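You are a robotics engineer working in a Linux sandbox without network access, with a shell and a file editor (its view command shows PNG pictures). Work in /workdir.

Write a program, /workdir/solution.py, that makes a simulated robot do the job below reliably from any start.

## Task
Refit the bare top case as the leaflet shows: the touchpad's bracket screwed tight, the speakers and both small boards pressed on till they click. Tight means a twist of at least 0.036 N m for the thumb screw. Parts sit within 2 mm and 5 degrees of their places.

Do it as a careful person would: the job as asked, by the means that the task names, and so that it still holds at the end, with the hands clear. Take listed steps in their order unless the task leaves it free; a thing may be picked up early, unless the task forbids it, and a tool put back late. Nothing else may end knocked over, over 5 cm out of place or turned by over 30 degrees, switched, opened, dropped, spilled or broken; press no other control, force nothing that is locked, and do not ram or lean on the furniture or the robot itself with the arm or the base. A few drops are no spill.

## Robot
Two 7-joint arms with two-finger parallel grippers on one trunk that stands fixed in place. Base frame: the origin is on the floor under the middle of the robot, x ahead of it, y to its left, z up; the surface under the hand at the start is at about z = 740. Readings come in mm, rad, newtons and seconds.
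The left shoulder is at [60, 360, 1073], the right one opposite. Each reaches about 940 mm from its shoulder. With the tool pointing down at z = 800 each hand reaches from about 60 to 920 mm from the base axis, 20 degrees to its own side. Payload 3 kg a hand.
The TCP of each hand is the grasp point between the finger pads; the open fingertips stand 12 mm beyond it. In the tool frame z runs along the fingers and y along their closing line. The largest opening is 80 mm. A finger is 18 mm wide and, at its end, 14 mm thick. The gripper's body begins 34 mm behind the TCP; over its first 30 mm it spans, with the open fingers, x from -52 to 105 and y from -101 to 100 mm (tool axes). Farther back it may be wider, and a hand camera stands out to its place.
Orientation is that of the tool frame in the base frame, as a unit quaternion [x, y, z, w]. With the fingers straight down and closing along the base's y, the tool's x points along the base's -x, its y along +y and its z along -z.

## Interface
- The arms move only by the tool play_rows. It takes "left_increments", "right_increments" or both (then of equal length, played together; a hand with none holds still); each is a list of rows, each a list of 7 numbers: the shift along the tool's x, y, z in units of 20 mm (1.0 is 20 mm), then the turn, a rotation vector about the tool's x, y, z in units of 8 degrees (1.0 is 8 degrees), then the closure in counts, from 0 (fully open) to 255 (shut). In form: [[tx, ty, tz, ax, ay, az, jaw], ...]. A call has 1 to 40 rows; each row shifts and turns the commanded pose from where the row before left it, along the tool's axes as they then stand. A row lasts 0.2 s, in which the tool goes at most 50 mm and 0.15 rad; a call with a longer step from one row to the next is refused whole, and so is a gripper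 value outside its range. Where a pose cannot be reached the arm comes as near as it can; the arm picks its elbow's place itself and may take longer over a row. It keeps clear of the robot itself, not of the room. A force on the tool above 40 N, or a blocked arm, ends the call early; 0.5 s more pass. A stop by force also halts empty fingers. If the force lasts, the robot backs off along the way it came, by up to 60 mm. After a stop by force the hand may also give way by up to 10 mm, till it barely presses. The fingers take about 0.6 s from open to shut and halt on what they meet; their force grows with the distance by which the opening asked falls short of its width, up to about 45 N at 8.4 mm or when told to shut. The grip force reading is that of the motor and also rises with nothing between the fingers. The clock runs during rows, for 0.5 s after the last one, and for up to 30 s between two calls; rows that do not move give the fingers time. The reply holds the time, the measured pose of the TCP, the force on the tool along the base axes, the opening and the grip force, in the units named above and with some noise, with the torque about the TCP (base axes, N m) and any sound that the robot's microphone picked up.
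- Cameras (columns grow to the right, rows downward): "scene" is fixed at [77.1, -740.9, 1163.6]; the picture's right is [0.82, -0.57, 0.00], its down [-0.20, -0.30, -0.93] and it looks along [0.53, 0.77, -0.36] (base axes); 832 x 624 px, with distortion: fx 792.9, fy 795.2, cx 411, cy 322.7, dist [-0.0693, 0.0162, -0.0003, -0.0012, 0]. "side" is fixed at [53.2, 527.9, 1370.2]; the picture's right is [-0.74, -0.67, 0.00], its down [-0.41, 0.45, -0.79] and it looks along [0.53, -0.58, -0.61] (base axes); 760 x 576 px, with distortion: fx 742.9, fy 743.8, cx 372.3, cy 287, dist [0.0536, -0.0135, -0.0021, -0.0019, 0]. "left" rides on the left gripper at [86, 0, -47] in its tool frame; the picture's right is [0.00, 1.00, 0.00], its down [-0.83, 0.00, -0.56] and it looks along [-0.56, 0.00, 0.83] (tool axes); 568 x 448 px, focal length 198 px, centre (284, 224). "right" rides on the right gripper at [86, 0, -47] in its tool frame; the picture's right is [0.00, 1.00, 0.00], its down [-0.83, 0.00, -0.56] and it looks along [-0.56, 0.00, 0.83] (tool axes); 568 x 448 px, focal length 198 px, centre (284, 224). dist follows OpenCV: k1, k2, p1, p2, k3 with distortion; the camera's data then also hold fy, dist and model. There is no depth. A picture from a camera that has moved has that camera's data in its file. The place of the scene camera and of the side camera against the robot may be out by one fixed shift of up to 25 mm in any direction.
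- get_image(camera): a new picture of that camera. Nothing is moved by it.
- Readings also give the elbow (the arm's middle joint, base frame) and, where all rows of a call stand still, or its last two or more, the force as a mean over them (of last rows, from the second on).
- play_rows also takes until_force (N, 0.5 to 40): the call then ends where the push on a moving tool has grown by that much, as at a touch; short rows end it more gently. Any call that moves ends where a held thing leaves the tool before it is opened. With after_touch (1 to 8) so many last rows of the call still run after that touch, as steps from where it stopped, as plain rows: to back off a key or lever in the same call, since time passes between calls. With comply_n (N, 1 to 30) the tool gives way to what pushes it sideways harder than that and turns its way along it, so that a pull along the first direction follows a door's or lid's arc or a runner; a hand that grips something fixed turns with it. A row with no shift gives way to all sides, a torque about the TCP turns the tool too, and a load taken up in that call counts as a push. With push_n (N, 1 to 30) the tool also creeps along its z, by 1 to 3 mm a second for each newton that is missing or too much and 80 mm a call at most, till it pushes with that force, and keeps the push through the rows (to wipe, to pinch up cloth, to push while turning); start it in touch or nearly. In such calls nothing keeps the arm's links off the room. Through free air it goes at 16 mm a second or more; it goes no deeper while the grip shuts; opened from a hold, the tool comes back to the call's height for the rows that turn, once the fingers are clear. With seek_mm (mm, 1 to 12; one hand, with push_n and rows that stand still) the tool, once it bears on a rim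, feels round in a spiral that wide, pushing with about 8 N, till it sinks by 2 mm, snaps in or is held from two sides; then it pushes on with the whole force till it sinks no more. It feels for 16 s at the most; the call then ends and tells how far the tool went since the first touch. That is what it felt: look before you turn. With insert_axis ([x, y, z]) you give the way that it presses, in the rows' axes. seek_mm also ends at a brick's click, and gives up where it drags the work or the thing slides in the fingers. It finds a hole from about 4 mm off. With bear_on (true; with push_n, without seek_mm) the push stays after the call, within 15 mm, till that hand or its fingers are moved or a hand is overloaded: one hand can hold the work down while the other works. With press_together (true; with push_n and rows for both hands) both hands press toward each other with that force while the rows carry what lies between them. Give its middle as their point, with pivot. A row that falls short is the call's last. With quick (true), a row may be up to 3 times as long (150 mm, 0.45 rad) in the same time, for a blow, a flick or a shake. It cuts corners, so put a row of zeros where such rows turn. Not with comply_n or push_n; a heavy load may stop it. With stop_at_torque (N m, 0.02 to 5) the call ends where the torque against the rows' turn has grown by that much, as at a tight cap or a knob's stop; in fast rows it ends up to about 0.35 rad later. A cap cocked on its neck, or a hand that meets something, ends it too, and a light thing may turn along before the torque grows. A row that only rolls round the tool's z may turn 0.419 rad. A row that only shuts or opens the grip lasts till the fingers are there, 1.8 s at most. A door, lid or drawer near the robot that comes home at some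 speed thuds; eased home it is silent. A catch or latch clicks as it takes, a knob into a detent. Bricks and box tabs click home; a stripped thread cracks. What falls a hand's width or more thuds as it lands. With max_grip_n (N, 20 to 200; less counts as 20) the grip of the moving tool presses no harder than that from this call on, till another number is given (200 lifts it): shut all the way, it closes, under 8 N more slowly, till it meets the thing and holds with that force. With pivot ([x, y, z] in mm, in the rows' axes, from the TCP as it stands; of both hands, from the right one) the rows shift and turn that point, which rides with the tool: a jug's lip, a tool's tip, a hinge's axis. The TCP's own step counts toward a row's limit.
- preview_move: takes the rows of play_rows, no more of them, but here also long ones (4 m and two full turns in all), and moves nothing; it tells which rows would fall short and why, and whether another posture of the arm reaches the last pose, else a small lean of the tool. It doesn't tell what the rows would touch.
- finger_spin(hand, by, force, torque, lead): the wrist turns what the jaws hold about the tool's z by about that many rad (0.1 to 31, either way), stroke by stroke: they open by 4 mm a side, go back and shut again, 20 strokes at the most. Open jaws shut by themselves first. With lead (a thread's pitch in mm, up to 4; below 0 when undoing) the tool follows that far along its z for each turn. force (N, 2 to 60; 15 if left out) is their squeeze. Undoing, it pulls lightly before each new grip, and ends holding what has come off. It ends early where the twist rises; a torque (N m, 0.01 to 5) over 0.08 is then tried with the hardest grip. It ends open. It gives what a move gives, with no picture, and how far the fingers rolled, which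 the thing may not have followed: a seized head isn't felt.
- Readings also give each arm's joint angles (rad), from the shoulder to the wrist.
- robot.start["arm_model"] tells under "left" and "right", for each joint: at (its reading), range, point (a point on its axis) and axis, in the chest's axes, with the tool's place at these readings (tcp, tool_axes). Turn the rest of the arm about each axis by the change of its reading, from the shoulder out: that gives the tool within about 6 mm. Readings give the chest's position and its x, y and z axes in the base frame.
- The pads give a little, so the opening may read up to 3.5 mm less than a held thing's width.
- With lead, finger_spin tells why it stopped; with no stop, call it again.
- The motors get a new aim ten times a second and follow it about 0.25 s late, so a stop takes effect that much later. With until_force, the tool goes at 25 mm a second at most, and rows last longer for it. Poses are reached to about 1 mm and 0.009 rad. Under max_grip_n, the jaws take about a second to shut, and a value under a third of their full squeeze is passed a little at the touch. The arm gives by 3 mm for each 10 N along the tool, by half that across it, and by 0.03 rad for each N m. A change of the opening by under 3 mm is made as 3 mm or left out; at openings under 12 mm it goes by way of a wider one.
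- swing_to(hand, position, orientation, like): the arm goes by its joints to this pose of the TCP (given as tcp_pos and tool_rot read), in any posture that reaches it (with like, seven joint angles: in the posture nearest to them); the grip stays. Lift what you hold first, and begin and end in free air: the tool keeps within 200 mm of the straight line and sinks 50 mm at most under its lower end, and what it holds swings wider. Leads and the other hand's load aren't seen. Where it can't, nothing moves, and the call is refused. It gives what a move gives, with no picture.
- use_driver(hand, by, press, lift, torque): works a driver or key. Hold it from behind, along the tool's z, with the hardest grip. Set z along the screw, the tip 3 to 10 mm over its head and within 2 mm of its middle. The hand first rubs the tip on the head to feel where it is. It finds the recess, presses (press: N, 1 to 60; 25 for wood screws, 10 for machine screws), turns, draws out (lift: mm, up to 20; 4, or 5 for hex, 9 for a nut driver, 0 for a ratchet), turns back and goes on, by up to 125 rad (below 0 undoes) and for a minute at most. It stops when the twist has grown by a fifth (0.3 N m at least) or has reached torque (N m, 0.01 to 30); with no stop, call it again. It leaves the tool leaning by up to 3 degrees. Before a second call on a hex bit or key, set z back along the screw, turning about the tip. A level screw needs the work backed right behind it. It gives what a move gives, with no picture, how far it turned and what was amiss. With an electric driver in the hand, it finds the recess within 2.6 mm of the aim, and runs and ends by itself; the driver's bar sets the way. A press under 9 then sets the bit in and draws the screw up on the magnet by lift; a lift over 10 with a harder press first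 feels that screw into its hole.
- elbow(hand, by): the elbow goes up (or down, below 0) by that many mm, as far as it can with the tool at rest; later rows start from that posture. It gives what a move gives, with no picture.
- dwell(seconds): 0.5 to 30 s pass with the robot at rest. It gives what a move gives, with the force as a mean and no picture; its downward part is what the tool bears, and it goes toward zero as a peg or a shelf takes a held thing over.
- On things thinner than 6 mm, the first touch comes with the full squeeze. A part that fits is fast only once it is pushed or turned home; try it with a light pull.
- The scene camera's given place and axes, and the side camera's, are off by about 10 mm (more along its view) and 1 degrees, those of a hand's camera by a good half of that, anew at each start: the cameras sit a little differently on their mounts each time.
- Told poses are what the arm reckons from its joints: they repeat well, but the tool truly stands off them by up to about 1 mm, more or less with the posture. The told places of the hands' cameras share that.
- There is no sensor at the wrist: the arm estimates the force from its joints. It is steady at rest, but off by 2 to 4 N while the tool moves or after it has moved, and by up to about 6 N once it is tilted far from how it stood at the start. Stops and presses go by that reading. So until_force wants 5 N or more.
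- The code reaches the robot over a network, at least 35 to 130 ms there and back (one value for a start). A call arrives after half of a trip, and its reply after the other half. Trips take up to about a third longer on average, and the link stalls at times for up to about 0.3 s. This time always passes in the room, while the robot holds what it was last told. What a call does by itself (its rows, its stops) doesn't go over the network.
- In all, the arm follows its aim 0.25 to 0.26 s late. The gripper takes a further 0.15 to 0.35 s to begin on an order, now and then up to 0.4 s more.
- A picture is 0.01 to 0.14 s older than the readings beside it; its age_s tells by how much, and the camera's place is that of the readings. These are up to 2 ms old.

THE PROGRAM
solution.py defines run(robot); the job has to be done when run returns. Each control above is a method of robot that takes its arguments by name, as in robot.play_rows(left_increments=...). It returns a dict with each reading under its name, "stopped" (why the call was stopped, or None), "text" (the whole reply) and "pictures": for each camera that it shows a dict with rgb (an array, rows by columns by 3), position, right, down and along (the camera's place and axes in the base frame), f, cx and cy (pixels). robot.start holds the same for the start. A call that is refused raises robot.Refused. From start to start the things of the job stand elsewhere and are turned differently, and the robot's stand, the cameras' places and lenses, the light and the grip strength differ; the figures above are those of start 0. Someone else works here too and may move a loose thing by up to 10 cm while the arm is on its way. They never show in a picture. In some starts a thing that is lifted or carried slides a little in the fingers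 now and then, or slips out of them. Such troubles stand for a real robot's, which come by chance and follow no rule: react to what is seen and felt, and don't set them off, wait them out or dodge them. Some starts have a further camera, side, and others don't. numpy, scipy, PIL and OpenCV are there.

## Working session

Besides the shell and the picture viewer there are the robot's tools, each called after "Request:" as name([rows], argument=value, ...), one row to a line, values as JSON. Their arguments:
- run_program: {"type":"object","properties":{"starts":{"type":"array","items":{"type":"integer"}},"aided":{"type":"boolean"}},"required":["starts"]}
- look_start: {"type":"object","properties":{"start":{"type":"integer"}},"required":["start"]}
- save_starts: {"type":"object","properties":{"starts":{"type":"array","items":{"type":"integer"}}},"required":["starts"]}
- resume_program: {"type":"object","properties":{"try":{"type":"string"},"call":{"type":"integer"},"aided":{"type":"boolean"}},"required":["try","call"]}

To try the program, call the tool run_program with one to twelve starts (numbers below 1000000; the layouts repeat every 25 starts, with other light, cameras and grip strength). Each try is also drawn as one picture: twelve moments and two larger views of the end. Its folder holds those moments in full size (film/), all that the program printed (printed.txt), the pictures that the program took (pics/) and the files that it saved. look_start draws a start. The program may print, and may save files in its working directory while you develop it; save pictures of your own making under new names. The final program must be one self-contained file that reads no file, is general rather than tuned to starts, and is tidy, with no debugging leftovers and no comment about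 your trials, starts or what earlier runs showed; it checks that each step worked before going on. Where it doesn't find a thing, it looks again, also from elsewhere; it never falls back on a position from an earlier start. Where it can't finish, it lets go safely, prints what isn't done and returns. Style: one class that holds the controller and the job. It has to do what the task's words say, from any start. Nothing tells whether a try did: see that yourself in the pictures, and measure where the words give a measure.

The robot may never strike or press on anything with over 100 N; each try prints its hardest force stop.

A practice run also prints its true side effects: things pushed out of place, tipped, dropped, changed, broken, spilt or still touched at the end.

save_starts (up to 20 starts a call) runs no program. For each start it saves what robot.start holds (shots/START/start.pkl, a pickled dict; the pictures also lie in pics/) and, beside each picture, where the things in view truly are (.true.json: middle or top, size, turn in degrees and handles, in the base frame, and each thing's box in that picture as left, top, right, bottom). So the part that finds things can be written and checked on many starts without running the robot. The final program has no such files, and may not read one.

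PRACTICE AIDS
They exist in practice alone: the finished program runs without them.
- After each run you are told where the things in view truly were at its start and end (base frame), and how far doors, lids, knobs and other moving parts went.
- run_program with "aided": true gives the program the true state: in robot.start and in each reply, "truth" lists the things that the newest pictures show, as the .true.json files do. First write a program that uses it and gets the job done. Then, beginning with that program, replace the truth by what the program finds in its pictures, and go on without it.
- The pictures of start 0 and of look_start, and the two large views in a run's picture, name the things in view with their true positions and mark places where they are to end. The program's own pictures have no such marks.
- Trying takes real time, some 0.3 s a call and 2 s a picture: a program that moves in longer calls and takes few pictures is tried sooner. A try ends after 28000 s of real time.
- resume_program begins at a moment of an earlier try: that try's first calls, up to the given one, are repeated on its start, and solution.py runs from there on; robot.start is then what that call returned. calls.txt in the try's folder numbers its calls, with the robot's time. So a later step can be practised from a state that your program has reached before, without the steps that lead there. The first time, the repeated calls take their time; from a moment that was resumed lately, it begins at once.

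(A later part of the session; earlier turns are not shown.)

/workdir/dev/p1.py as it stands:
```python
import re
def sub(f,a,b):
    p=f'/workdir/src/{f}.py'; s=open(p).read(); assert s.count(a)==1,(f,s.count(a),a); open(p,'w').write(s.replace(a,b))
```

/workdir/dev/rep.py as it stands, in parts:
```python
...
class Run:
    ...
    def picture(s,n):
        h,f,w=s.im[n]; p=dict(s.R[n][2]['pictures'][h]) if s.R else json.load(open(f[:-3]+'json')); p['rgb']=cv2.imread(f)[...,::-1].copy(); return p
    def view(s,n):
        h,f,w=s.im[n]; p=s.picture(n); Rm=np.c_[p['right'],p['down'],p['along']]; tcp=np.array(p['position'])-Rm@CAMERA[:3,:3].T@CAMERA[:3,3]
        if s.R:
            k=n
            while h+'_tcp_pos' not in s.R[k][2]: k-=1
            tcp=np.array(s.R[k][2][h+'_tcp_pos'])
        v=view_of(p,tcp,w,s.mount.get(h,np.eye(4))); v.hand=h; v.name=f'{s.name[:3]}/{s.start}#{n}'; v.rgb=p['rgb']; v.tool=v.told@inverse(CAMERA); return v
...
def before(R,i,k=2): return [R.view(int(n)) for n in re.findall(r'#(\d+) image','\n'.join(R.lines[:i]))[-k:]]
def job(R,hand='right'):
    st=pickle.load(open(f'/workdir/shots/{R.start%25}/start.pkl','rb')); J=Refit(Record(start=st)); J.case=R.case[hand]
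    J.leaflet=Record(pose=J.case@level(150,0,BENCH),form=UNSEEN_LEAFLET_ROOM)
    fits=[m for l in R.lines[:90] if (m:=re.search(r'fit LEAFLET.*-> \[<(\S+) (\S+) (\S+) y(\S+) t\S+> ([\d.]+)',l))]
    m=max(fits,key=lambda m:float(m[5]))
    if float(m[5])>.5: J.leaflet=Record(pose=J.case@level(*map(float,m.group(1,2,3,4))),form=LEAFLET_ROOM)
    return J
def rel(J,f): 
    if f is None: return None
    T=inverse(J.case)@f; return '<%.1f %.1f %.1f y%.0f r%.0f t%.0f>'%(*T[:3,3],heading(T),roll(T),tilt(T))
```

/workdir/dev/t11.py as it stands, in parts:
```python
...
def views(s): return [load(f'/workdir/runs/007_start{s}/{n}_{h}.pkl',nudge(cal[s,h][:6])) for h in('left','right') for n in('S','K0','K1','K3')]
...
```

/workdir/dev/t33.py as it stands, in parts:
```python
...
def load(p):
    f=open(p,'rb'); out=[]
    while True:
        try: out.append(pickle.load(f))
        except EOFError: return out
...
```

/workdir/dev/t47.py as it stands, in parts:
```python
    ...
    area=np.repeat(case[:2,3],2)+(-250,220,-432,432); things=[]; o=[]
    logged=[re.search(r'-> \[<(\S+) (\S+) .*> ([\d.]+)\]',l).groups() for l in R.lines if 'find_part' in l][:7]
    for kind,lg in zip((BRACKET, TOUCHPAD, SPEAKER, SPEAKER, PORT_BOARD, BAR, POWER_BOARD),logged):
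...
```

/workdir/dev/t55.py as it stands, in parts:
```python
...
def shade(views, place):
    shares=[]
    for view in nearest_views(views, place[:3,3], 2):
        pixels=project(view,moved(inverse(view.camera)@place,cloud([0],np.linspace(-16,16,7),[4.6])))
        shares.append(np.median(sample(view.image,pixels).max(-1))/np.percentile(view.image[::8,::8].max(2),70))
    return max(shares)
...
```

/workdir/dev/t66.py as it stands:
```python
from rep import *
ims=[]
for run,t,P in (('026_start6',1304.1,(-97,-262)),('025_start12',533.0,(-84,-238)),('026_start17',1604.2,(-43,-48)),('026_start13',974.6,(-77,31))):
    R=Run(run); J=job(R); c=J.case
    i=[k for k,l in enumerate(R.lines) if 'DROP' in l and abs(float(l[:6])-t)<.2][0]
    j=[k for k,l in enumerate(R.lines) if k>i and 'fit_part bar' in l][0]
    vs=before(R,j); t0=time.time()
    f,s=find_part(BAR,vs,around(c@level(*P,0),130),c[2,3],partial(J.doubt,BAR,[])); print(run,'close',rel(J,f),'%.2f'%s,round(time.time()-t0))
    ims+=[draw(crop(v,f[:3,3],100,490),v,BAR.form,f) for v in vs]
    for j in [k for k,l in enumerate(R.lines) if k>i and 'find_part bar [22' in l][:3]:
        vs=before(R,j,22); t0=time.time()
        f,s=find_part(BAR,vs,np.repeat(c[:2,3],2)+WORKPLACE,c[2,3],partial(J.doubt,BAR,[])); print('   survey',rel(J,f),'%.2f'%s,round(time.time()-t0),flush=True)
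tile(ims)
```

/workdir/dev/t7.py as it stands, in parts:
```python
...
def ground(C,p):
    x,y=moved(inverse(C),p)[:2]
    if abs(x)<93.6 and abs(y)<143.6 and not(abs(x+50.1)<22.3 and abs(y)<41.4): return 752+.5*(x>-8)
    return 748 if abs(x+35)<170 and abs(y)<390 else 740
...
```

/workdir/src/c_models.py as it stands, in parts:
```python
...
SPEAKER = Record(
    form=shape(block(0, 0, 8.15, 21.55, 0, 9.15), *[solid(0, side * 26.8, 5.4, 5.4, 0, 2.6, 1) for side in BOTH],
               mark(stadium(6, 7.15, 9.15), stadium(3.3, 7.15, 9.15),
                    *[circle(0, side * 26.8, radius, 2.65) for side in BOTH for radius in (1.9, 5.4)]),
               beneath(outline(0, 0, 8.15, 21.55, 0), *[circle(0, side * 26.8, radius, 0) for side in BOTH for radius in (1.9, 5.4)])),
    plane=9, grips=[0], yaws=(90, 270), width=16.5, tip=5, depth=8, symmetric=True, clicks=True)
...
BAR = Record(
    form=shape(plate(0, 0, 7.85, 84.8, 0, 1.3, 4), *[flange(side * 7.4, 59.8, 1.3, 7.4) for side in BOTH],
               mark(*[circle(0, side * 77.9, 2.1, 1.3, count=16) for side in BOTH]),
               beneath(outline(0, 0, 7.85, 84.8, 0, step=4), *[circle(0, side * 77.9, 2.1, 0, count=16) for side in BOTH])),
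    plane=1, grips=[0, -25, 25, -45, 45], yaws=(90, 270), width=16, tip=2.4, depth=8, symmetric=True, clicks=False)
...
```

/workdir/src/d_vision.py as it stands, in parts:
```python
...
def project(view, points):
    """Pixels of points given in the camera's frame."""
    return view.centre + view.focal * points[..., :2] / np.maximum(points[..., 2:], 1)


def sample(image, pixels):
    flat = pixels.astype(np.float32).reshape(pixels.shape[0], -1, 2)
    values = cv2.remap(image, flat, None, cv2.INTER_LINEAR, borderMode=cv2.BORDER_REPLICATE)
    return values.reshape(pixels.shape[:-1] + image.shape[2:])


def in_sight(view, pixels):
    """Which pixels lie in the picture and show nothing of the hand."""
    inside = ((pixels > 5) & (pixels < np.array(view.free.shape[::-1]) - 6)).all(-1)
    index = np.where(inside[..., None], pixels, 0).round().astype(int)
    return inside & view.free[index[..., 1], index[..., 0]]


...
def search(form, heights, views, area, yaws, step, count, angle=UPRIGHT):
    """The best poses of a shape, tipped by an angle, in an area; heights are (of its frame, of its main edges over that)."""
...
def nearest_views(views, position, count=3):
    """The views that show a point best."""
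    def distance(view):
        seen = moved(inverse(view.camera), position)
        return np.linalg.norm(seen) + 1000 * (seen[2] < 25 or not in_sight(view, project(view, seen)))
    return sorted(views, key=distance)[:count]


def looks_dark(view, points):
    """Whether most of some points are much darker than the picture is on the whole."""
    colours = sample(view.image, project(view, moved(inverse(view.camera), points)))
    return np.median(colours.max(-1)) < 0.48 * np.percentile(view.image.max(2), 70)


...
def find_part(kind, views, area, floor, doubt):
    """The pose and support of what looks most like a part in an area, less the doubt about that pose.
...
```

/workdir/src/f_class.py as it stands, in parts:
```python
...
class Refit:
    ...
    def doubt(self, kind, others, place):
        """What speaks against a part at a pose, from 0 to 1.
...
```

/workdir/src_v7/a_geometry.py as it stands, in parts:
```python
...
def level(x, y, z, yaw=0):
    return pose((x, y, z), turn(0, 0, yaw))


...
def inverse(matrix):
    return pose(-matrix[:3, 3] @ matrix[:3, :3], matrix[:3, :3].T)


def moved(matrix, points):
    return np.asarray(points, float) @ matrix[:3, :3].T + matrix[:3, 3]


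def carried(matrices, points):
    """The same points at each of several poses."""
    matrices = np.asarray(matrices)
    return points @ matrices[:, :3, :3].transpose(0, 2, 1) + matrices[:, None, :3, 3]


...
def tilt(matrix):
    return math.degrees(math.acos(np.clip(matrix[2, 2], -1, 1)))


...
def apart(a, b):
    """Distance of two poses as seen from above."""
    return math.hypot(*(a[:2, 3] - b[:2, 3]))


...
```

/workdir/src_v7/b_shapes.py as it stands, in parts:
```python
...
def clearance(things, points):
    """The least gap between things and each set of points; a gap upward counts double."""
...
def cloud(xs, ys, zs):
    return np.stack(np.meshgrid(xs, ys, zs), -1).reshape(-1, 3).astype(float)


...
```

View /workdir/pics/a.png

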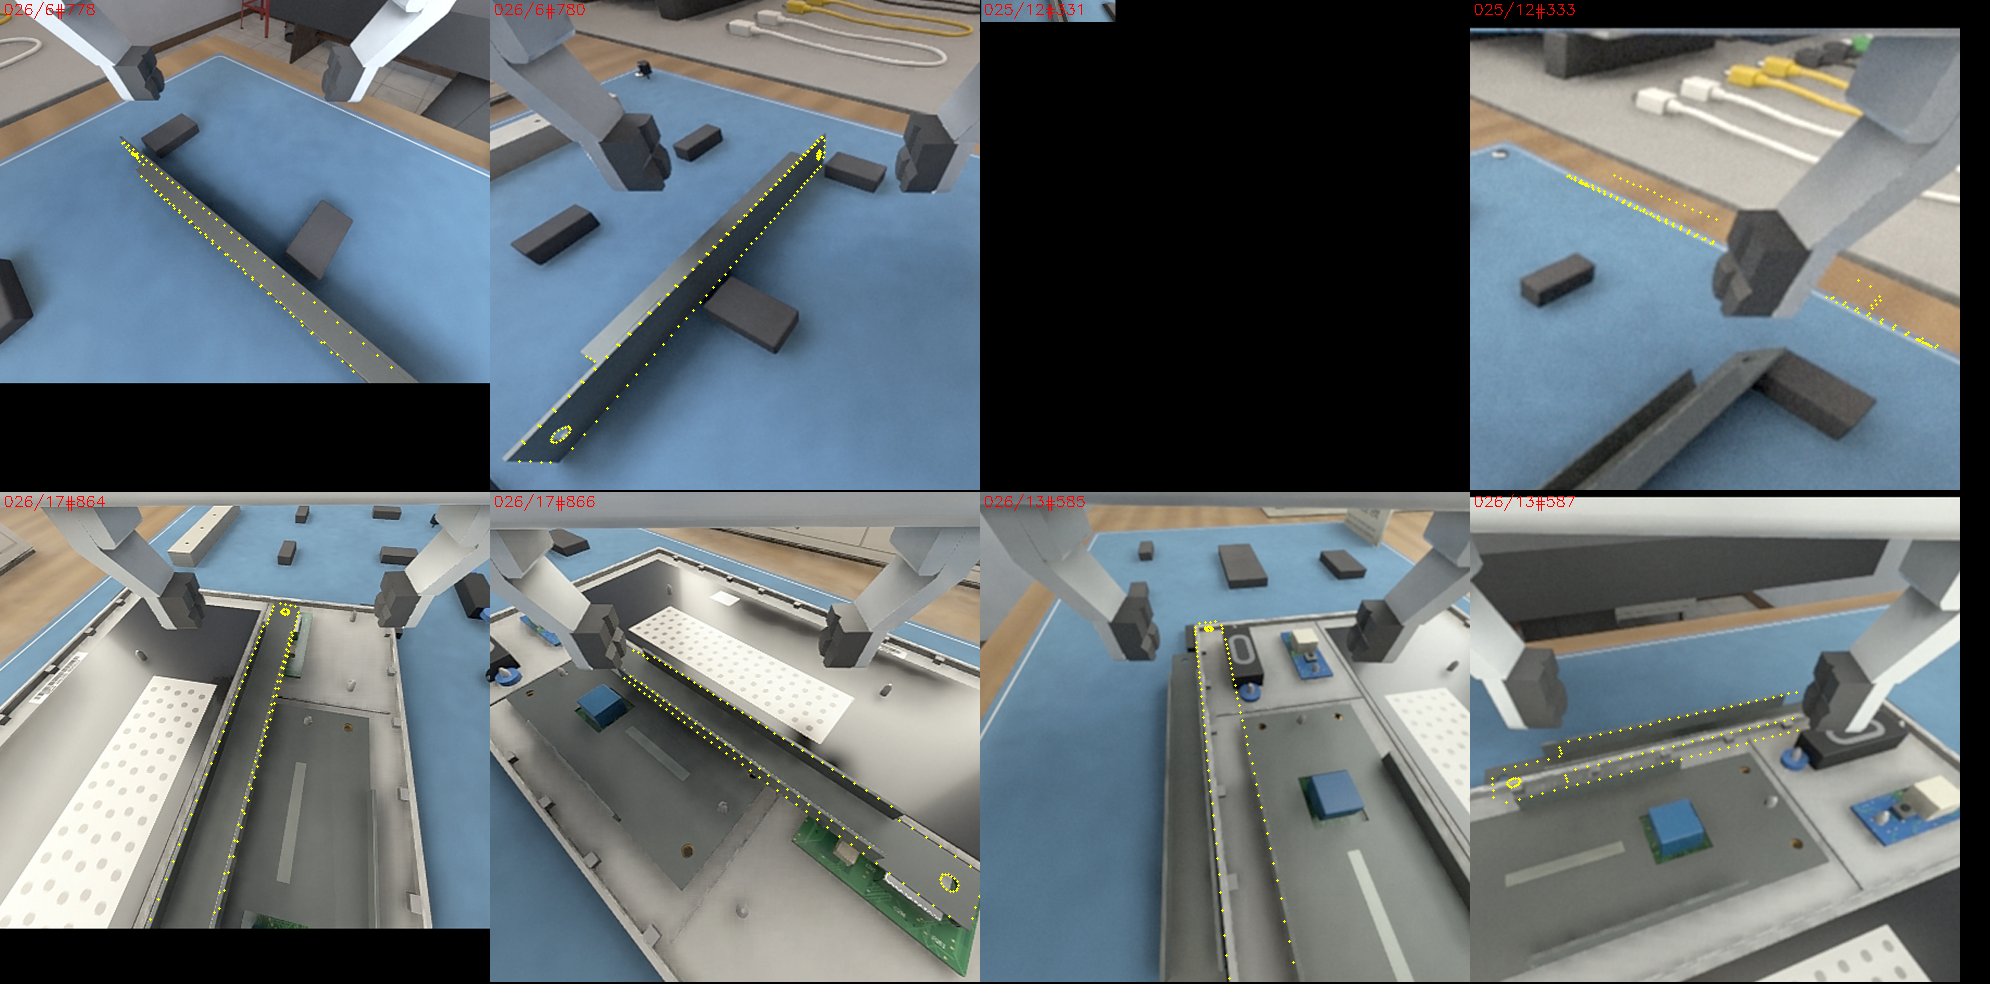

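```bash
cd /workdir/dev; cat > t67.py <<'E'
from rep import *
def col(v,T):
    pts=moved(inverse(v.camera)@T,cloud([0],range(-70,71,5),[1])); u=project(v,pts); ok=in_sight(v,u)&(pts[:,2]>25)
    c=sample(v.image,u)[ok]
    if len(c)<5: return (9,9)
    return np.median(c.max(1))/np.percentile(v.image.max(2),70), np.median(np.ptp(c,axis=1)/c.max(1))
out=[]
for run in sorted(os.listdir('/workdir/runs')):
    if run[:3] not in('020','021','023','024','025','026'): continue
    R=Run(run); last=[]
    for l in R.lines:
        if m:=re.search(r'#(\d+) image',l): last.append(int(m[1]))
        if m:=re.search(r'(fit|find)_part (bar) .*?\[(22|\. \.)\].*-> \[<(\S+) (\S+) (\S+) y(\S+) t(\S+)> ([\d.]+)\]',l):
            if float(m[9])<0.5: continue
            T=R.case['right']@level(*map(float,m.group(4,5,6,7)))
            vs=nearest_views([R.view(n) for n in last[-(22 if m[3]=='22' else 2):]],T[:3,3])
            g=np.array([col(v,T) for v in vs])
            out.append((m[3],run,m.group(4,5,8,9),g))
pickle.dump(out,open('t67.pkl','wb'))
E
timeout 570 python t67.py; cat > t68.py <<'E'
import pickle,numpy as np
np.set_printoptions(precision=2,suppress=True)
o=pickle.load(open('t67.pkl','rb'))
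def true(x):
    a,b=float(x[2][0]),float(x[2][1]); return np.hypot(a+105,b+275)<5 or np.hypot(a-46,b)<3
T=[x for x in o if true(x)]; print(len(T))
for k in (0,1):
    print('first',np.percentile([x[3][0,k] for x in T],[0,5,50,95,99,100]),'min',np.percentile([x[3][:,k].min() for x in T],[0,5,50,95,99,100]))
for x in o:
    if not true(x): print(x[0][:2],x[1][:3]+x[1][9:],*x[2],' '.join('%.2f/%.2f'%tuple(g) for g in x[3]))
E
python t68.py
```

```text
303
first [0.29 0.31 0.44 0.58 0.68 0.76] min [0.23 0.29 0.41 0.54 0.58 0.62]
first [0.02 0.03 0.07 0.14 0.18 0.2 ] min [0.02 0.02 0.06 0.13 0.17 0.19]
.  020203 -21.2 -146.6 0.1 0.58 0.56/0.05 9.00/9.00
.  020203 90.0 -268.2 9.9 0.59 1.36/0.11 9.00/9.00
.  020203 13.6 -161.4 0.1 0.53 9.00/9.00 0.57/0.06
22 020204 214.2 156.2 22.2 0.74 0.64/0.12 0.39/0.14 0.90/0.11
.  023252 -57.8 -192.0 6.5 0.70 0.41/0.09 0.30/0.07
.  023252 5.2 -130.5 15.0 0.55 0.30/0.08 0.61/0.06
.  023252 83.9 -97.9 9.1 0.70 0.94/0.14 0.83/0.06
.  024286 45.7 4.4 0.1 0.64 0.36/0.06 0.38/0.07
22 024297 167.2 -75.3 15.1 0.57 0.91/0.19 0.70/0.12 0.86/0.21
22 024297 170.6 -71.1 15.3 0.67 0.67/0.13 0.81/0.20 0.47/0.19
.  02512 -84.9 -240.5 10.7 0.52 0.59/0.08 0.51/0.06
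.  02512 39.1 -368.6 26.3 0.56 1.12/0.42 9.00/9.00
.  02512 -87.2 -240.5 5.8 0.53 0.87/0.07 9.00/9.00
22 02512 -85.0 -243.1 13.2 0.51 0.64/0.05 0.64/0.08 0.55/0.05
.  02512 9.8 -135.1 0.1 0.54 1.45/0.08 1.20/0.08
22 02512 9.8 -136.0 0.1 0.53 1.20/0.09 1.30/0.09 1.14/0.10
.  02512 -80.6 -29.5 25.7 0.69 0.64/0.09 9.00/9.00
.  02512 22.0 -142.3 0.1 0.54 1.30/0.10 9.00/9.00
22 02512 22.7 -136.6 0.1 0.52 1.07/0.08 1.45/0.08 1.34/0.09
.  02512 -16.4 -65.1 6.8 0.51 1.11/0.09 1.01/0.09
22 02512 -85.0 -243.4 11.0 0.51 0.48/0.07 0.86/0.07 0.94/0.07
.  02512 5.4 -135.3 0.1 0.52 1.14/0.08 1.17/0.09
22 02512 -86.2 -57.8 0.1 0.52 0.83/0.10 0.88/0.09 0.90/0.13
.  02512 4.9 -128.3 12.1 0.61 1.27/0.10 9.00/9.00
.  02512 15.6 -134.7 15.2 0.54 1.13/0.09 1.05/0.08
22 02512 -84.8 -243.5 11.0 0.51 0.49/0.07 0.86/0.07 0.95/0.07
22 02512 -85.4 -60.7 0.1 0.50 0.61/0.09 0.92/0.12 0.76/0.09
22 02512 -84.9 -242.9 12.6 0.52 0.80/0.05 0.65/0.08 0.54/0.05
.  02512 30.6 -367.9 6.7 0.50 1.15/0.31 9.00/9.00
22 02512 16.3 134.7 0.1 0.51 1.14/0.12 1.37/0.11 1.33/0.05
.  02513 -1.4 -86.9 0.1 0.70 0.61/0.07 0.52/0.07
.  02513 -0.7 -85.3 3.2 0.69 0.46/0.07 0.48/0.07
.  02513 -0.8 -85.4 3.2 0.69 0.46/0.07 0.48/0.07
22 02513 -173.5 60.2 0.2 0.82 0.59/0.06 0.53/0.08 0.46/0.10
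.  02513 -173.7 59.9 0.1 0.52 0.45/0.09 0.41/0.08
.  02513 -95.8 53.9 3.4 0.65 9.00/9.00 0.90/0.06
.  02513 -174.1 60.3 0.2 0.72 0.45/0.08 0.52/0.08
.  02513 -173.9 59.5 0.1 0.61 0.42/0.08 0.46/0.09
.  02513 -93.2 53.6 0.2 0.66 9.00/9.00 0.75/0.07
.  02513 -174.2 60.6 0.2 0.66 0.45/0.08 0.50/0.08
.  02513 -173.9 59.6 0.1 0.65 0.44/0.08 0.45/0.09
.  02513 -92.3 54.5 0.2 0.67 9.00/9.00 0.79/0.06
22 02513 -174.0 59.9 0.2 0.57 0.46/0.09 0.42/0.07 0.44/0.05
.  02513 -174.9 59.7 0.2 0.78 0.39/0.08 0.47/0.08
.  02522 1.1 -81.6 0.0 0.74 0.54/0.07 0.44/0.06
.  0253 19.5 -50.6 0.1 0.64 0.42/0.03 0.32/0.04
.  0253 33.3 -17.6 0.1 0.77 0.41/0.03 0.33/0.04
.  0253 33.3 -17.9 2.1 0.81 0.34/0.03 0.34/0.04
.  0257 36.6 -11.6 0.1 0.81 0.46/0.06 0.63/0.06
.  0257 37.0 -11.9 0.1 0.70 0.53/0.07 0.43/0.06
.  0257 37.0 -11.9 0.1 0.70 0.53/0.07 0.43/0.06
.  02613 -10.7 -102.7 0.2 0.62 0.54/0.08 0.45/0.08
.  02613 40.7 -5.4 21.2 0.72 0.42/0.09 0.36/0.08
.  02613 41.0 -4.9 25.2 0.74 0.36/0.08 0.36/0.08
.  02613 -101.3 27.8 0.2 0.52 0.44/0.08 0.31/0.09
22 02613 -101.3 39.6 0.2 0.64 0.42/0.05 0.43/0.07 0.50/0.06
.  02613 -101.7 38.9 0.2 0.59 0.46/0.08 0.35/0.07
.  02613 -102.8 39.1 0.2 0.75 0.37/0.07 0.47/0.09
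.  02613 -102.7 39.1 0.0 0.72 0.50/0.05 0.47/0.06
.  02613 -102.5 39.6 0.1 0.70 0.50/0.05 0.45/0.06
.  02613 -102.4 39.6 0.1 0.71 0.46/0.05 0.49/0.05
.  02613 -102.5 39.8 0.1 0.69 0.48/0.05 0.46/0.06
.  02613 -102.7 39.3 0.1 0.66 0.48/0.05 0.48/0.05
22 02613 -102.1 39.4 6.8 0.66 0.46/0.06 0.45/0.07 0.55/0.06
.  02613 -101.4 39.4 0.2 0.52 0.44/0.08 0.47/0.09
.  02613 -102.7 39.8 2.0 0.70 0.43/0.08 0.48/0.10
.  02613 25.6 140.9 24.5 0.58 1.51/0.06 9.00/9.00
.  02613 91.7 10.7 3.5 0.59 9.00/9.00 0.60/0.12
22 02613 -100.9 39.3 0.2 0.54 0.58/0.05 0.52/0.06 0.45/0.07
.  02613 -100.9 39.7 7.9 0.54 0.44/0.08 0.49/0.08
.  02616 23.3 -43.9 0.1 0.82 0.37/0.07 0.33/0.10
.  02616 42.9 -1.6 36.0 0.78 0.40/0.06 0.31/0.07
.  02616 43.0 -1.4 36.9 0.74 0.81/0.09 0.43/0.10
.  02616 -171.3 -0.8 0.1 0.73 0.38/0.06 0.37/0.08
.  02616 -172.0 0.6 0.1 0.67 0.50/0.08 0.56/0.08
.  02616 -172.0 0.6 0.1 0.67 0.50/0.08 0.56/0.08
.  02617 43.7 -8.2 11.0 0.62 0.38/0.05 0.39/0.06
.  02617 42.0 -2.7 30.2 0.81 0.35/0.06 0.41/0.06
.  02617 41.6 -2.7 30.6 0.71 0.36/0.06 0.40/0.06
.  02617 -173.6 -123.1 0.0 0.65 0.38/0.07 0.37/0.07
.  02617 -173.6 -122.5 0.0 0.71 0.38/0.07 0.36/0.07
22 02617 -173.5 -120.2 0.1 0.79 0.56/0.12 0.45/0.08 0.45/0.09
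.  02617 -172.8 -121.4 0.0 0.63 0.37/0.07 0.39/0.07
.  02617 -83.3 -62.7 35.4 0.69 1.42/0.07 9.00/9.00
.  02617 -162.6 -119.8 0.0 0.58 0.36/0.08 9.00/9.00
.  02617 -172.4 -120.8 3.1 0.73 0.42/0.07 0.38/0.08
.  02617 -172.0 -120.3 0.0 0.73 0.39/0.07 0.42/0.08
.  02617 -172.9 -119.8 0.0 0.80 0.39/0.07 0.37/0.07
.  02617 -28.2 -44.8 0.0 0.53 0.36/0.06 0.40/0.08
22 02617 -122.4 384.6 50.7 0.58 0.99/0.30 1.12/0.42 0.86/0.39
22 02617 -27.1 -39.5 3.5 0.72 0.49/0.10 0.58/0.11 0.76/0.11
.  02617 -27.4 -39.6 5.6 0.71 0.34/0.07 0.35/0.06
.  02617 1.1 -22.2 0.0 0.86 0.38/0.06 0.51/0.08
.  02617 1.1 -22.2 0.0 0.82 0.42/0.06 0.37/0.06
.  02620 39.6 -11.9 26.7 0.79 0.33/0.06 0.42/0.10
.  02620 38.9 -11.7 25.3 0.69 0.31/0.08 0.39/0.11
.  02620 -12.0 -135.5 28.0 0.67 0.96/0.12 0.90/0.13
.  02620 -174.6 120.0 0.1 0.67 0.39/0.10 0.38/0.05
.  02620 -174.5 120.1 0.1 0.85 0.44/0.08 0.51/0.10
.  0266 -96.6 -390.6 25.1 0.54 0.87/0.37 1.11/0.26
22 0266 186.1 -223.4 34.0 0.61 0.70/0.09 0.69/0.16 1.02/0.17
.  0266 237.9 -99.2 21.9 0.70 0.36/0.10 9.00/9.00
.  0266 260.0 -178.6 0.2 0.52 0.27/0.10 0.43/0.04
22 0266 191.9 -222.2 37.7 0.52 0.80/0.07 0.67/0.14 0.91/0.18
.  0266 188.0 -225.2 14.6 0.58 0.79/0.06 0.89/0.09
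.  0266 177.5 -214.1 19.8 0.56 0.79/0.06 0.90/0.06
.  0266 181.5 -214.7 15.2 0.57 0.77/0.02 0.76/0.15
.  0266 244.9 -206.0 26.9 0.64 0.32/0.05 0.39/0.11
.  0266 233.9 -100.3 22.8 0.62 0.24/0.07 0.48/0.10
.  0266 272.2 -176.8 0.2 0.53 0.38/0.05 0.34/0.10
22 0266 -85.5 65.9 4.9 0.58 0.78/0.03 0.85/0.04 0.79/0.03
.  0266 34.0 -49.0 28.5 0.75 1.43/0.01 9.00/9.00
```

```bash
cd /workdir/dev; cat > p71.py <<'E'
from p1 import sub
sub('d_vision','''def looks_dark(view, points):
    """Whether most of some points are much darker than the picture is on the whole."""
    colours = sample(view.image, project(view, moved(inverse(view.camera), points)))
    return np.median(colours.max(-1)) < 0.48 * np.percentile(view.image.max(2), 70)
''','''def shade(form, place, views):
    """How bright a shape's middle line is against the picture on the whole, in the view where it is darkest."""
    points, shades = moved(place, cloud([0], np.linspace(-0.75, 0.75, 21) * form.solids[0, 3], [1.5])), [1]
    for view in views:
        pixels = project(view, moved(inverse(view.camera), points))
        if (shown := in_sight(view, pixels)).sum() > 4:
            shades.append(np.median(sample(view.image, pixels[shown]).max(-1)) / view.light)
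    return min(shades)
''')
sub('d_vision','''    if kind is SPEAKER and tilt(found) > 20 and not looks_dark(views[0], moved(found, cloud([0], range(-15, 16, 5), [3]))):
        support -= 0.25
''','''    if kind is BAR or kind is SPEAKER and tilt(found) > 20:
        support -= 0.25 * (shade(kind.form, found, views) > (0.67 if kind is BAR else 0.48))
''')
sub('d_vision','''                  centre=np.array([picture["cx"], picture["cy"]]) - 0.5,
''','''                  centre=np.array([picture["cx"], picture["cy"]]) - 0.5, light=np.percentile(np.max(picture["rgb"], 2), 70),
''')
E
python p71.py; cat > t69.py <<'E'
from rep import *
out=[]
for run in sorted(os.listdir('/workdir/runs')):
    if run[:3] not in('023','024','025','026'): continue
    R=Run(run); last=[]
    for l in R.lines:
        if m:=re.search(r'#(\d+) image',l): last.append(int(m[1]))
        if m:=re.search(r'(fit|find)_part (speaker) .*?\[(22|\. \.)\].*-> \[<(\S+) (\S+) (\S+) y(\S+) t(\S+)> ([\d.]+)\]',l):
            if float(m[9])<0.45: continue
            T=R.case['right']@level(*map(float,m.group(4,5,6,7)))
            vs=nearest_views([R.view(n) for n in last[-(22 if m[3]=='22' else 2):]],T[:3,3])
            out.append((shade(SPEAKER.form,T,vs),float(m[9]),float(m[8]),run[:3]+run[9:],m.group(4,5)))
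g=[o[0] for o in out if o[1]>0.7]; print(len(g),np.percentile(g,[0,5,50,95,99,100]))
print(*['%.2f s%.2f t%.0f %s %s;'%o for o in sorted(out) if o[1]<=0.7 or o[0]>0.45])
E
(timeout 570 python t69.py > t69.out &) ; timeout 570 python t66.py; sleep 20; cat t69.out
```

```text
026_start6 close <-82.9 -244.3 4.8 y2 r91 t91> 0.66 12
   survey <-82.8 -245.4 2.7 y3 r89 t89> 0.71 23
   survey <-82.7 -246.0 6.1 y2 r81 t81> 0.60 30
   survey <-83.1 -246.1 3.5 y2 r91 t91> 0.73 21
025_start12 close <-84.8 -295.2 11.1 y-179 r96 t96> 0.52 11
   survey <-144.5 390.4 4.2 y-89 r78 t78> 0.66 29
   survey <-87.7 -242.8 1.3 y2 r40 t40> 0.76 8
   survey <-87.7 -243.3 1.5 y2 r40 t40> 0.76 7
026_start17 close <-26.2 -41.1 7.9 y-1 r-7 t7> 0.63 12
   survey <-208.2 331.2 7.7 y-2 r77 t77> 0.76 22
   survey <-27.1 -39.2 9.5 y-0 r-0 t0> 0.61 28
026_start13 close <-100.7 27.5 2.6 y-0 r-0 t0> 0.52 12
   survey <-245.1 268.3 13.6 y-179 r92 t92> 0.60 29
   survey <-143.7 393.4 9.5 y-91 r79 t79> 0.62 27
   survey <-101.2 39.6 -4.4 y-0 r-9 t9> 0.67 25
342 [0.06 0.1  0.35 0.55 0.89 0.94]
0.09 s0.69 t92 02616 ('-152.5', '-1.1'); 0.09 s0.69 t92 02616 ('-152.5', '-1.1'); 0.09 s0.66 t4 02516 ('-79.1', '90.7'); 0.10 s0.62 t22 02616 ('-90.3', '-92.1'); 0.10 s0.62 t22 02616 ('-90.3', '-92.1'); 0.11 s0.63 t95 02616 ('-153.5', '-31.0'); 0.11 s0.67 t91 02616 ('-152.5', '-1.0'); 0.12 s0.63 t88 02616 ('-151.7', '-1.0'); 0.12 s0.67 t91 02620 ('-175.0', '-90.6'); 0.14 s0.65 t90 02616 ('-152.6', '-1.0'); 0.17 s0.70 t26 02616 ('-33.2', '1.5'); 0.18 s0.62 t93 02617 ('-173.5', '-180.1'); 0.18 s0.56 t92 02616 ('-152.3', '-0.9'); 0.18 s0.57 t92 02616 ('-151.8', '-0.9'); 0.21 s0.66 t91 02616 ('-113.2', '48.4'); 0.21 s0.52 t90 02622 ('-239.4', '187.1'); 0.32 s0.49 t0 02522 ('201.5', '126.0'); 0.32 s0.63 t88 0266 ('206.8', '-239.9');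 0.33 s0.48 t105 02617 ('53.3', '-122.8'); 0.33 s0.48 t105 02617 ('53.3', '-122.8'); 0.34 s0.54 t10 02522 ('197.1', '-78.8'); 0.36 s0.67 t0 024296 ('-134.6', '199.6'); 0.36 s0.67 t0 024296 ('-134.6', '199.6'); 0.36 s0.70 t0 023250 ('-135.1', '200.5'); 0.36 s0.52 t0 02522 ('204.4', '119.9'); 0.37 s0.65 t0 024291 ('-134.7', '300.3'); 0.37 s0.52 t13 02522 ('218.1', '-63.2'); 0.37 s0.65 t0 02622 ('-134.8', '300.3'); 0.37 s0.65 t0 02622 ('-134.8', '300.3'); 0.39 s0.65 t25 02617 ('217.9', '81.7'); 0.40 s0.50 t71 02620 ('-98.0', '79.4'); 0.41 s0.46 t77 02617 ('102.7', '341.2'); 0.41 s0.46 t77 02617 ('102.7', '341.2'); 0.41 s0.56 t78 02620 ('-96.3', '78.9'); 0.42 s0.65 t0 023252 ('-135.2', '299.8'); 0.42 s0.65 t0 023252 ('-135.2', '299.8'); 0.44 s0.70 t0 024296 ('-136.5', '299.9'); 0.46 s0.76 t0 02613 ('-171.9', '31.4'); 0.46 s0.77 t0 023256 ('-134.6', '300.7'); 0.46 s0.86 t0 023257 ('-134.5', '299.2'); 0.46 s0.82 t0 024285 ('-134.9', '299.4'); 0.46 s0.83 t0 024294 ('-135.8', '301.6'); 0.46 s0.81 t0 023255 ('-135.1', '300.1'); 0.47 s0.78 t0 023262 ('-134.9', '199.6'); 0.47 s0.84 t0 023264 ('-135.0', '300.1'); 0.47 s0.79 t0 023262 ('-134.2', '300.3'); 0.47 s0.84 t0 024294 ('-135.3', '201.6'); 0.47 s0.83 t0 024276 ('-135.7', '299.9'); 0.48 s0.84 t0 0257 ('-134.3', '200.3'); 0.48 s0.78 t32 02620 ('-79.0', '-9.6'); 0.48 s0.81 t0 023250 ('-135.0', '300.0'); 0.48 s0.83 t0 023259 ('-135.2', '300.0'); 0.49 s0.47 t12 02516 ('116.9', '340.1'); 0.49 s0.47 t12 02516 ('116.9', '340.1'); 0.49 s0.81 t0 023263 ('-135.7', '200.2'); 0.49 s0.84 t0 02617 ('-134.6', '200.1'); 0.50 s0.77 t0 024294 ('-135.4', '300.1'); 0.50 s0.84 t0 023267 ('-134.3', '299.1'); 0.50 s0.54 t62 02617 ('-122.6', '-307.3'); 0.51 s0.81 t0 023262 ('-134.1', '200.2'); 0.51 s0.47 t12 02516 ('116.3', '339.9'); 0.51 s0.47 t12 02516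 ('116.3', '339.9'); 0.51 s0.50 t12 02516 ('116.6', '339.3'); 0.51 s0.50 t12 02516 ('116.6', '339.3'); 0.52 s0.89 t0 024276 ('-135.6', '199.8'); 0.52 s0.80 t0 02622 ('-145.5', '106.1'); 0.52 s0.76 t0 023264 ('-134.9', '300.6'); 0.53 s0.47 t0 02522 ('198.3', '118.9'); 0.53 s0.84 t0 024294 ('-135.7', '201.6'); 0.54 s0.77 t0 024293 ('-134.2', '298.8'); 0.55 s0.84 t0 024279 ('-135.7', '301.1'); 0.56 s0.74 t21 02516 ('212.2', '436.1'); 0.56 s0.78 t0 023263 ('-134.4', '299.4'); 0.57 s0.78 t0 023270 ('-134.3', '300.0'); 0.57 s0.82 t0 02620 ('-76.0', '-104.8'); 0.59 s0.78 t0 02617 ('-161.2', '-69.8'); 0.61 s0.85 t0 02613 ('-134.7', '300.7'); 0.62 s0.47 t0 02513 ('208.9', '63.2'); 0.62 s0.47 t0 02513 ('208.9', '63.2'); 0.62 s0.49 t18 02513 ('151.2', '393.6'); 0.62 s0.49 t18 02513 ('151.2', '393.6'); 0.62 s0.63 t25 02516 ('-56.2', '-24.6'); 0.63 s0.81 t0 0266 ('-134.9', '200.5'); 0.63 s0.80 t0 02622 ('-68.8', '-104.7'); 0.64 s0.68 t0 024296 ('-134.7', '300.4'); 0.64 s0.68 t0 024296 ('-134.7', '300.4'); 0.65 s0.74 t0 02622 ('-68.8', '-104.3'); 0.65 s0.49 t17 02513 ('152.1', '392.7'); 0.65 s0.49 t17 02513 ('152.1', '392.7'); 0.65 s0.50 t17 02513 ('152.0', '393.4'); 0.65 s0.50 t17 02513 ('152.0', '393.4'); 0.68 s0.51 t94 02617 ('-245.9', '-370.3'); 0.69 s0.77 t0 024283 ('-135.5', '299.6'); 0.69 s0.54 t29 02516 ('151.0', '307.2'); 0.76 s0.87 t0 02613 ('-72.5', '105.2'); 0.78 s0.51 t76 02617 ('-245.5', '-267.9'); 0.79 s0.51 t76 02617 ('-246.0', '-267.4'); 0.81 s0.71 t26 02616 ('-32.3', '-34.0'); 0.89 s0.73 t26 02522 ('185.4', '-40.4'); 0.90 s0.71 t27 02522 ('182.9', '-42.9'); 0.90 s0.60 t19 02616 ('-152.6', '-151.3'); 0.90 s0.76 t26 02522 ('187.9', '-37.7'); 0.91 s0.74 t26 02522 ('186.3', '-40.1'); 0.91 s0.53 t90 02617 ('-244.4', '-145.2'); 0.92 s0.48 t19 02516 ('-198.3', '370.6'); 0.92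 s0.48 t19 02516 ('-198.3', '370.6'); 0.93 s0.49 t19 02516 ('-198.1', '370.5'); 0.93 s0.49 t19 02516 ('-198.1', '370.5'); 0.93 s0.46 t14 02522 ('185.5', '130.4'); 0.94 s0.48 t19 02516 ('-197.8', '370.7'); 0.94 s0.48 t19 02516 ('-197.8', '370.7'); 0.94 s0.74 t0 024276 ('-135.4', '299.9'); 0.94 s0.68 t50 02620 ('-20.8', '-24.5'); 0.95 s0.49 t11 02516 ('72.9', '76.9');
```

```bash
cd /workdir/dev; cat > p72.py <<'E'
from p1 import sub
sub('f_class','''        It may be a picture on the leaflet, or a known part, as those that click look alike. Nor does a part sink into the ground.
        """
        x, y, _ = moved(inverse(self.case), place[:3, 3])
        if (not WORKPLACE[0] < x < WORKPLACE[1] or abs(y) > WORKPLACE[3] or clearance([self.leaflet], place[None, :3, 3]) < 0
''','''        It may be a picture on the leaflet, or a known part, as those that click look alike. A part does not
        sink into the ground, and it falls over only where parts are carried.
        """
        x, y, _ = moved(inverse(self.case), place[:3, 3])
        front, back, _, side = WORKPLACE if tilt(place) < 25 else CARRYING_ZONE
        if (not front < x < back or abs(y) > side or clearance([self.leaflet], place[None, :3, 3]) < 0
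''')
sub('f_class','''WORKPLACE = (-250, 220, -432, 432)
''','''WORKPLACE, CARRYING_ZONE = (-250, 220, -432, 432), (-196, 130, -350, 350)
''')
E
python p72.py; cat > t70.py <<'E'
from rep import *
for run in sys.argv[1:]:
    R=Run(run); J=job(R); c=J.case
    j=[k for k,l in enumerate(R.lines) if 'find_part bar [22' in l][0]; lg=re.search(r'-> \[<(\S+) (\S+) .*> ([\d.]+)\]',R.lines[j])
    if float(lg[3])>0.72: continue
    vs=before(R,j,22); t0=time.time(); al=[]
    def d(p):
        x=J.doubt(BAR,[],p); return x
    fp=fit_part
    def logged(*a):
        r=fp(*a); al.append((r[1]-d(r[0]),r[0])); return r
    fit_part=logged
    f,s=find_part(BAR,vs,np.repeat(c[:2,3],2)+WORKPLACE,c[2,3],d); fit_part=fp
    fl=max([a for a in al if apart(a[1],c@level(-105,-275,0))>30],key=lambda a:a[0])
    print(run,lg[3],rel(J,f),'%.2f'%s,'false %.2f'%fl[0],rel(J,fl[1]),round(time.time()-t0),flush=True)
E
ls ../runs | grep -E '^02[013456]' | OMP_NUM_THREADS=1 timeout 570 xargs -P2 -n4 python t70.py
```

```text
Traceback (most recent call last):
  File "/workdir/dev/t70.py", line 14, in <module>
    fl=max([a for a in al if apart(a[1],c@level(-105,-275,0))>30],key=lambda a:a[0])
ValueError: max() iterable argument is empty
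Traceback (most recent call last):
  File "/workdir/dev/t70.py", line 14, in <module>
    fl=max([a for a in al if apart(a[1],c@level(-105,-275,0))>30],key=lambda a:a[0])
ValueError: max() iterable argument is empty
Traceback (most recent call last):
  File "/workdir/dev/t70.py", line 14, in <module>
    fl=max([a for a in al if apart(a[1],c@level(-105,-275,0))>30],key=lambda a:a[0])
ValueError: max() iterable argument is empty
Traceback (most recent call last):
  File "/workdir/dev/t70.py", line 14, in <module>
    fl=max([a for a in al if apart(a[1],c@level(-105,-275,0))>30],key=lambda a:a[0])
ValueError: max() iterable argument is empty
Traceback (most recent call last):
  File "/workdir/dev/t70.py", line 14, in <module>
    fl=max([a for a in al if apart(a[1],c@level(-105,-275,0))>30],key=lambda a:a[0])
ValueError: max() iterable argument is empty
Traceback (most recent call last):
  File "/workdir/dev/t70.py", line 14, in <module>
    fl=max([a for a in al if apart(a[1],c@level(-105,-275,0))>30],key=lambda a:a[0])
ValueError: max() iterable argument is empty
Traceback (most recent call last):
  File "/workdir/dev/t70.py", line 14, in <module>
    fl=max([a for a in al if apart(a[1],c@level(-105,-275,0))>30],key=lambda a:a[0])
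ValueError: max() iterable argument is empty
Traceback (most recent call last):
  File "/workdir/dev/t70.py", line 14, in <module>
    fl=max([a for a in al if apart(a[1],c@level(-105,-275,0))>30],key=lambda a:a[0])
ValueError: max() iterable argument is empty
Traceback (most recent call last):
  File "/workdir/dev/t70.py", line 14, in <module>
    fl=max([a for a in al if apart(a[1],c@level(-105,-275,0))>30],key=lambda a:a[0])
ValueError: max() iterable argument is empty
Traceback (most recent call last):
  File "/workdir/dev/t70.py", line 14, in <module>
    fl=max([a for a in al if apart(a[1],c@level(-105,-275,0))>30],key=lambda a:a[0])
ValueError: max() iterable argument is empty
Traceback (most recent call last):
  File "/workdir/dev/t70.py", line 14, in <module>
    fl=max([a for a in al if apart(a[1],c@level(-105,-275,0))>30],key=lambda a:a[0])
ValueError: max() iterable argument is empty
Traceback (most recent call last):
  File "/workdir/dev/t70.py", line 14, in <module>
    fl=max([a for a in al if apart(a[1],c@level(-105,-275,0))>30],key=lambda a:a[0])
ValueError: max() iterable argument is empty
Traceback (most recent call last):
  File "/workdir/dev/t70.py", line 14, in <module>
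    fl=max([a for a in al if apart(a[1],c@level(-105,-275,0))>30],key=lambda a:a[0])
ValueError: max() iterable argument is empty
Traceback (most recent call last):
  File "/workdir/dev/t70.py", line 14, in <module>
    fl=max([a for a in al if apart(a[1],c@level(-105,-275,0))>30],key=lambda a:a[0])
ValueError: max() iterable argument is empty
```

```bash
cd /workdir/dev; sed -i 's/key=lambda a:a\[0\])/key=lambda a:a[0],default=(0,None))/' t70.py; ls ../runs | grep -E '^02[013456]' | OMP_NUM_THREADS=1 timeout 570 xargs -P2 -n4 python t70.py 2>&1 | tail -50
```

```text
020_start210 0.65 <-105.4 -275.0 2.4 y2 r-0 t0> 0.69 false 0.00 None 25
020_start200 0.64 <-105.4 -275.2 2.2 y2 r-0 t0> 0.62 false 0.00 None 27
020_start201 0.70 <-104.5 -274.9 3.7 y2 r-0 t0> 0.73 false 0.00 None 8
020_start218 0.65 <-105.0 -275.0 3.6 y2 r-0 t0> 0.65 false 0.00 None 25
021_start236 0.65 <-105.5 -275.4 2.6 y2 r-0 t0> 0.64 false 0.00 None 26
020_start220 0.68 <-105.3 -274.8 3.5 y2 r-4 t4> 0.64 false 0.00 None 25
021_start246 0.70 <-105.0 -275.3 2.8 y2 r-0 t0> 0.74 false 0.00 None 7
021_start240 0.68 <-105.7 -274.9 4.0 y2 r-0 t0> 0.63 false 0.00 None 24
023_start250 0.62 <-105.1 -275.2 2.5 y2 r-0 t0> 0.65 false 0.00 None 26
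021_start243 0.55 <-106.3 -275.0 1.4 y2 r-0 t0> 0.57 false 0.00 None 25
023_start256 0.61 <-104.6 -275.0 3.9 y2 r-6 t6> 0.71 false 0.00 None 7
023_start252 0.69 <-104.8 -275.5 3.7 y2 r0 t0> 0.61 false 0.00 None 23
023_start257 0.64 <-105.0 -274.7 3.1 y2 r-0 t0> 0.65 false 0.00 None 23
023_start259 0.70 <-105.1 -275.1 2.9 y2 r-0 t0> 0.71 false 0.00 None 7
023_start253 0.72 <-104.1 -274.9 4.5 y2 r-0 t0> 0.69 false 0.00 None 24
023_start264 0.66 <-105.3 -274.9 2.5 y2 r-0 t0> 0.68 false 0.00 None 24
024_start259 0.65 <-105.4 -275.1 2.6 y2 r-0 t0> 0.68 false 0.00 None 24
023_start267 0.61 <-105.4 -275.2 2.4 y2 r-0 t0> 0.64 false 0.00 None 24
024_start276 0.71 <-105.3 -275.1 2.8 y2 r-0 t0> 0.70 false 0.00 None 24
023_start270 0.58 <-105.1 -275.1 3.1 y2 r-2 t2> 0.68 false 0.00 None 23
024_start283 0.68 <-105.2 -275.1 2.9 y2 r-0 t0> 0.63 false 0.00 None 22
024_start285 0.66 <-104.8 -275.2 4.2 y2 r4 t4> 0.77 false 0.00 None 7
024_start286 0.69 <-104.9 -274.6 2.8 y2 r-0 t0> 0.71 false 0.00 None 7
024_start293 0.66 <-104.4 -275.0 4.4 y2 r-0 t0> 0.68 false 0.00 None 23
024_start290 0.63 <-104.8 -275.2 3.1 y2 r3 t3> 0.69 false 0.00 None 23
024_start297 0.57 <-105.6 -274.8 3.4 y2 r-0 t0> 0.57 false 0.00 None 23
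025_start12 0.59 <-105.6 -275.2 2.2 y2 r-0 t0> 0.60 false 0.00 None 24
025_start13 0.71 <-105.0 -274.5 4.1 y2 r4 t4> 0.71 false 0.00 None 6
026_start13 0.69 <-104.7 -274.4 3.7 y2 r3 t3> 0.69 false 0.00 None 23
026_start17 0.62 <-105.8 -274.9 1.9 y2 r-0 t0> 0.64 false 0.00 None 23
026_start20 0.70 <-104.7 -275.1 4.1 y2 r-0 t0> 0.66 false 0.00 None 22
026_start6 0.69 <-105.0 -274.7 3.4 y2 r-0 t0> 0.71 false 0.00 None 6
```

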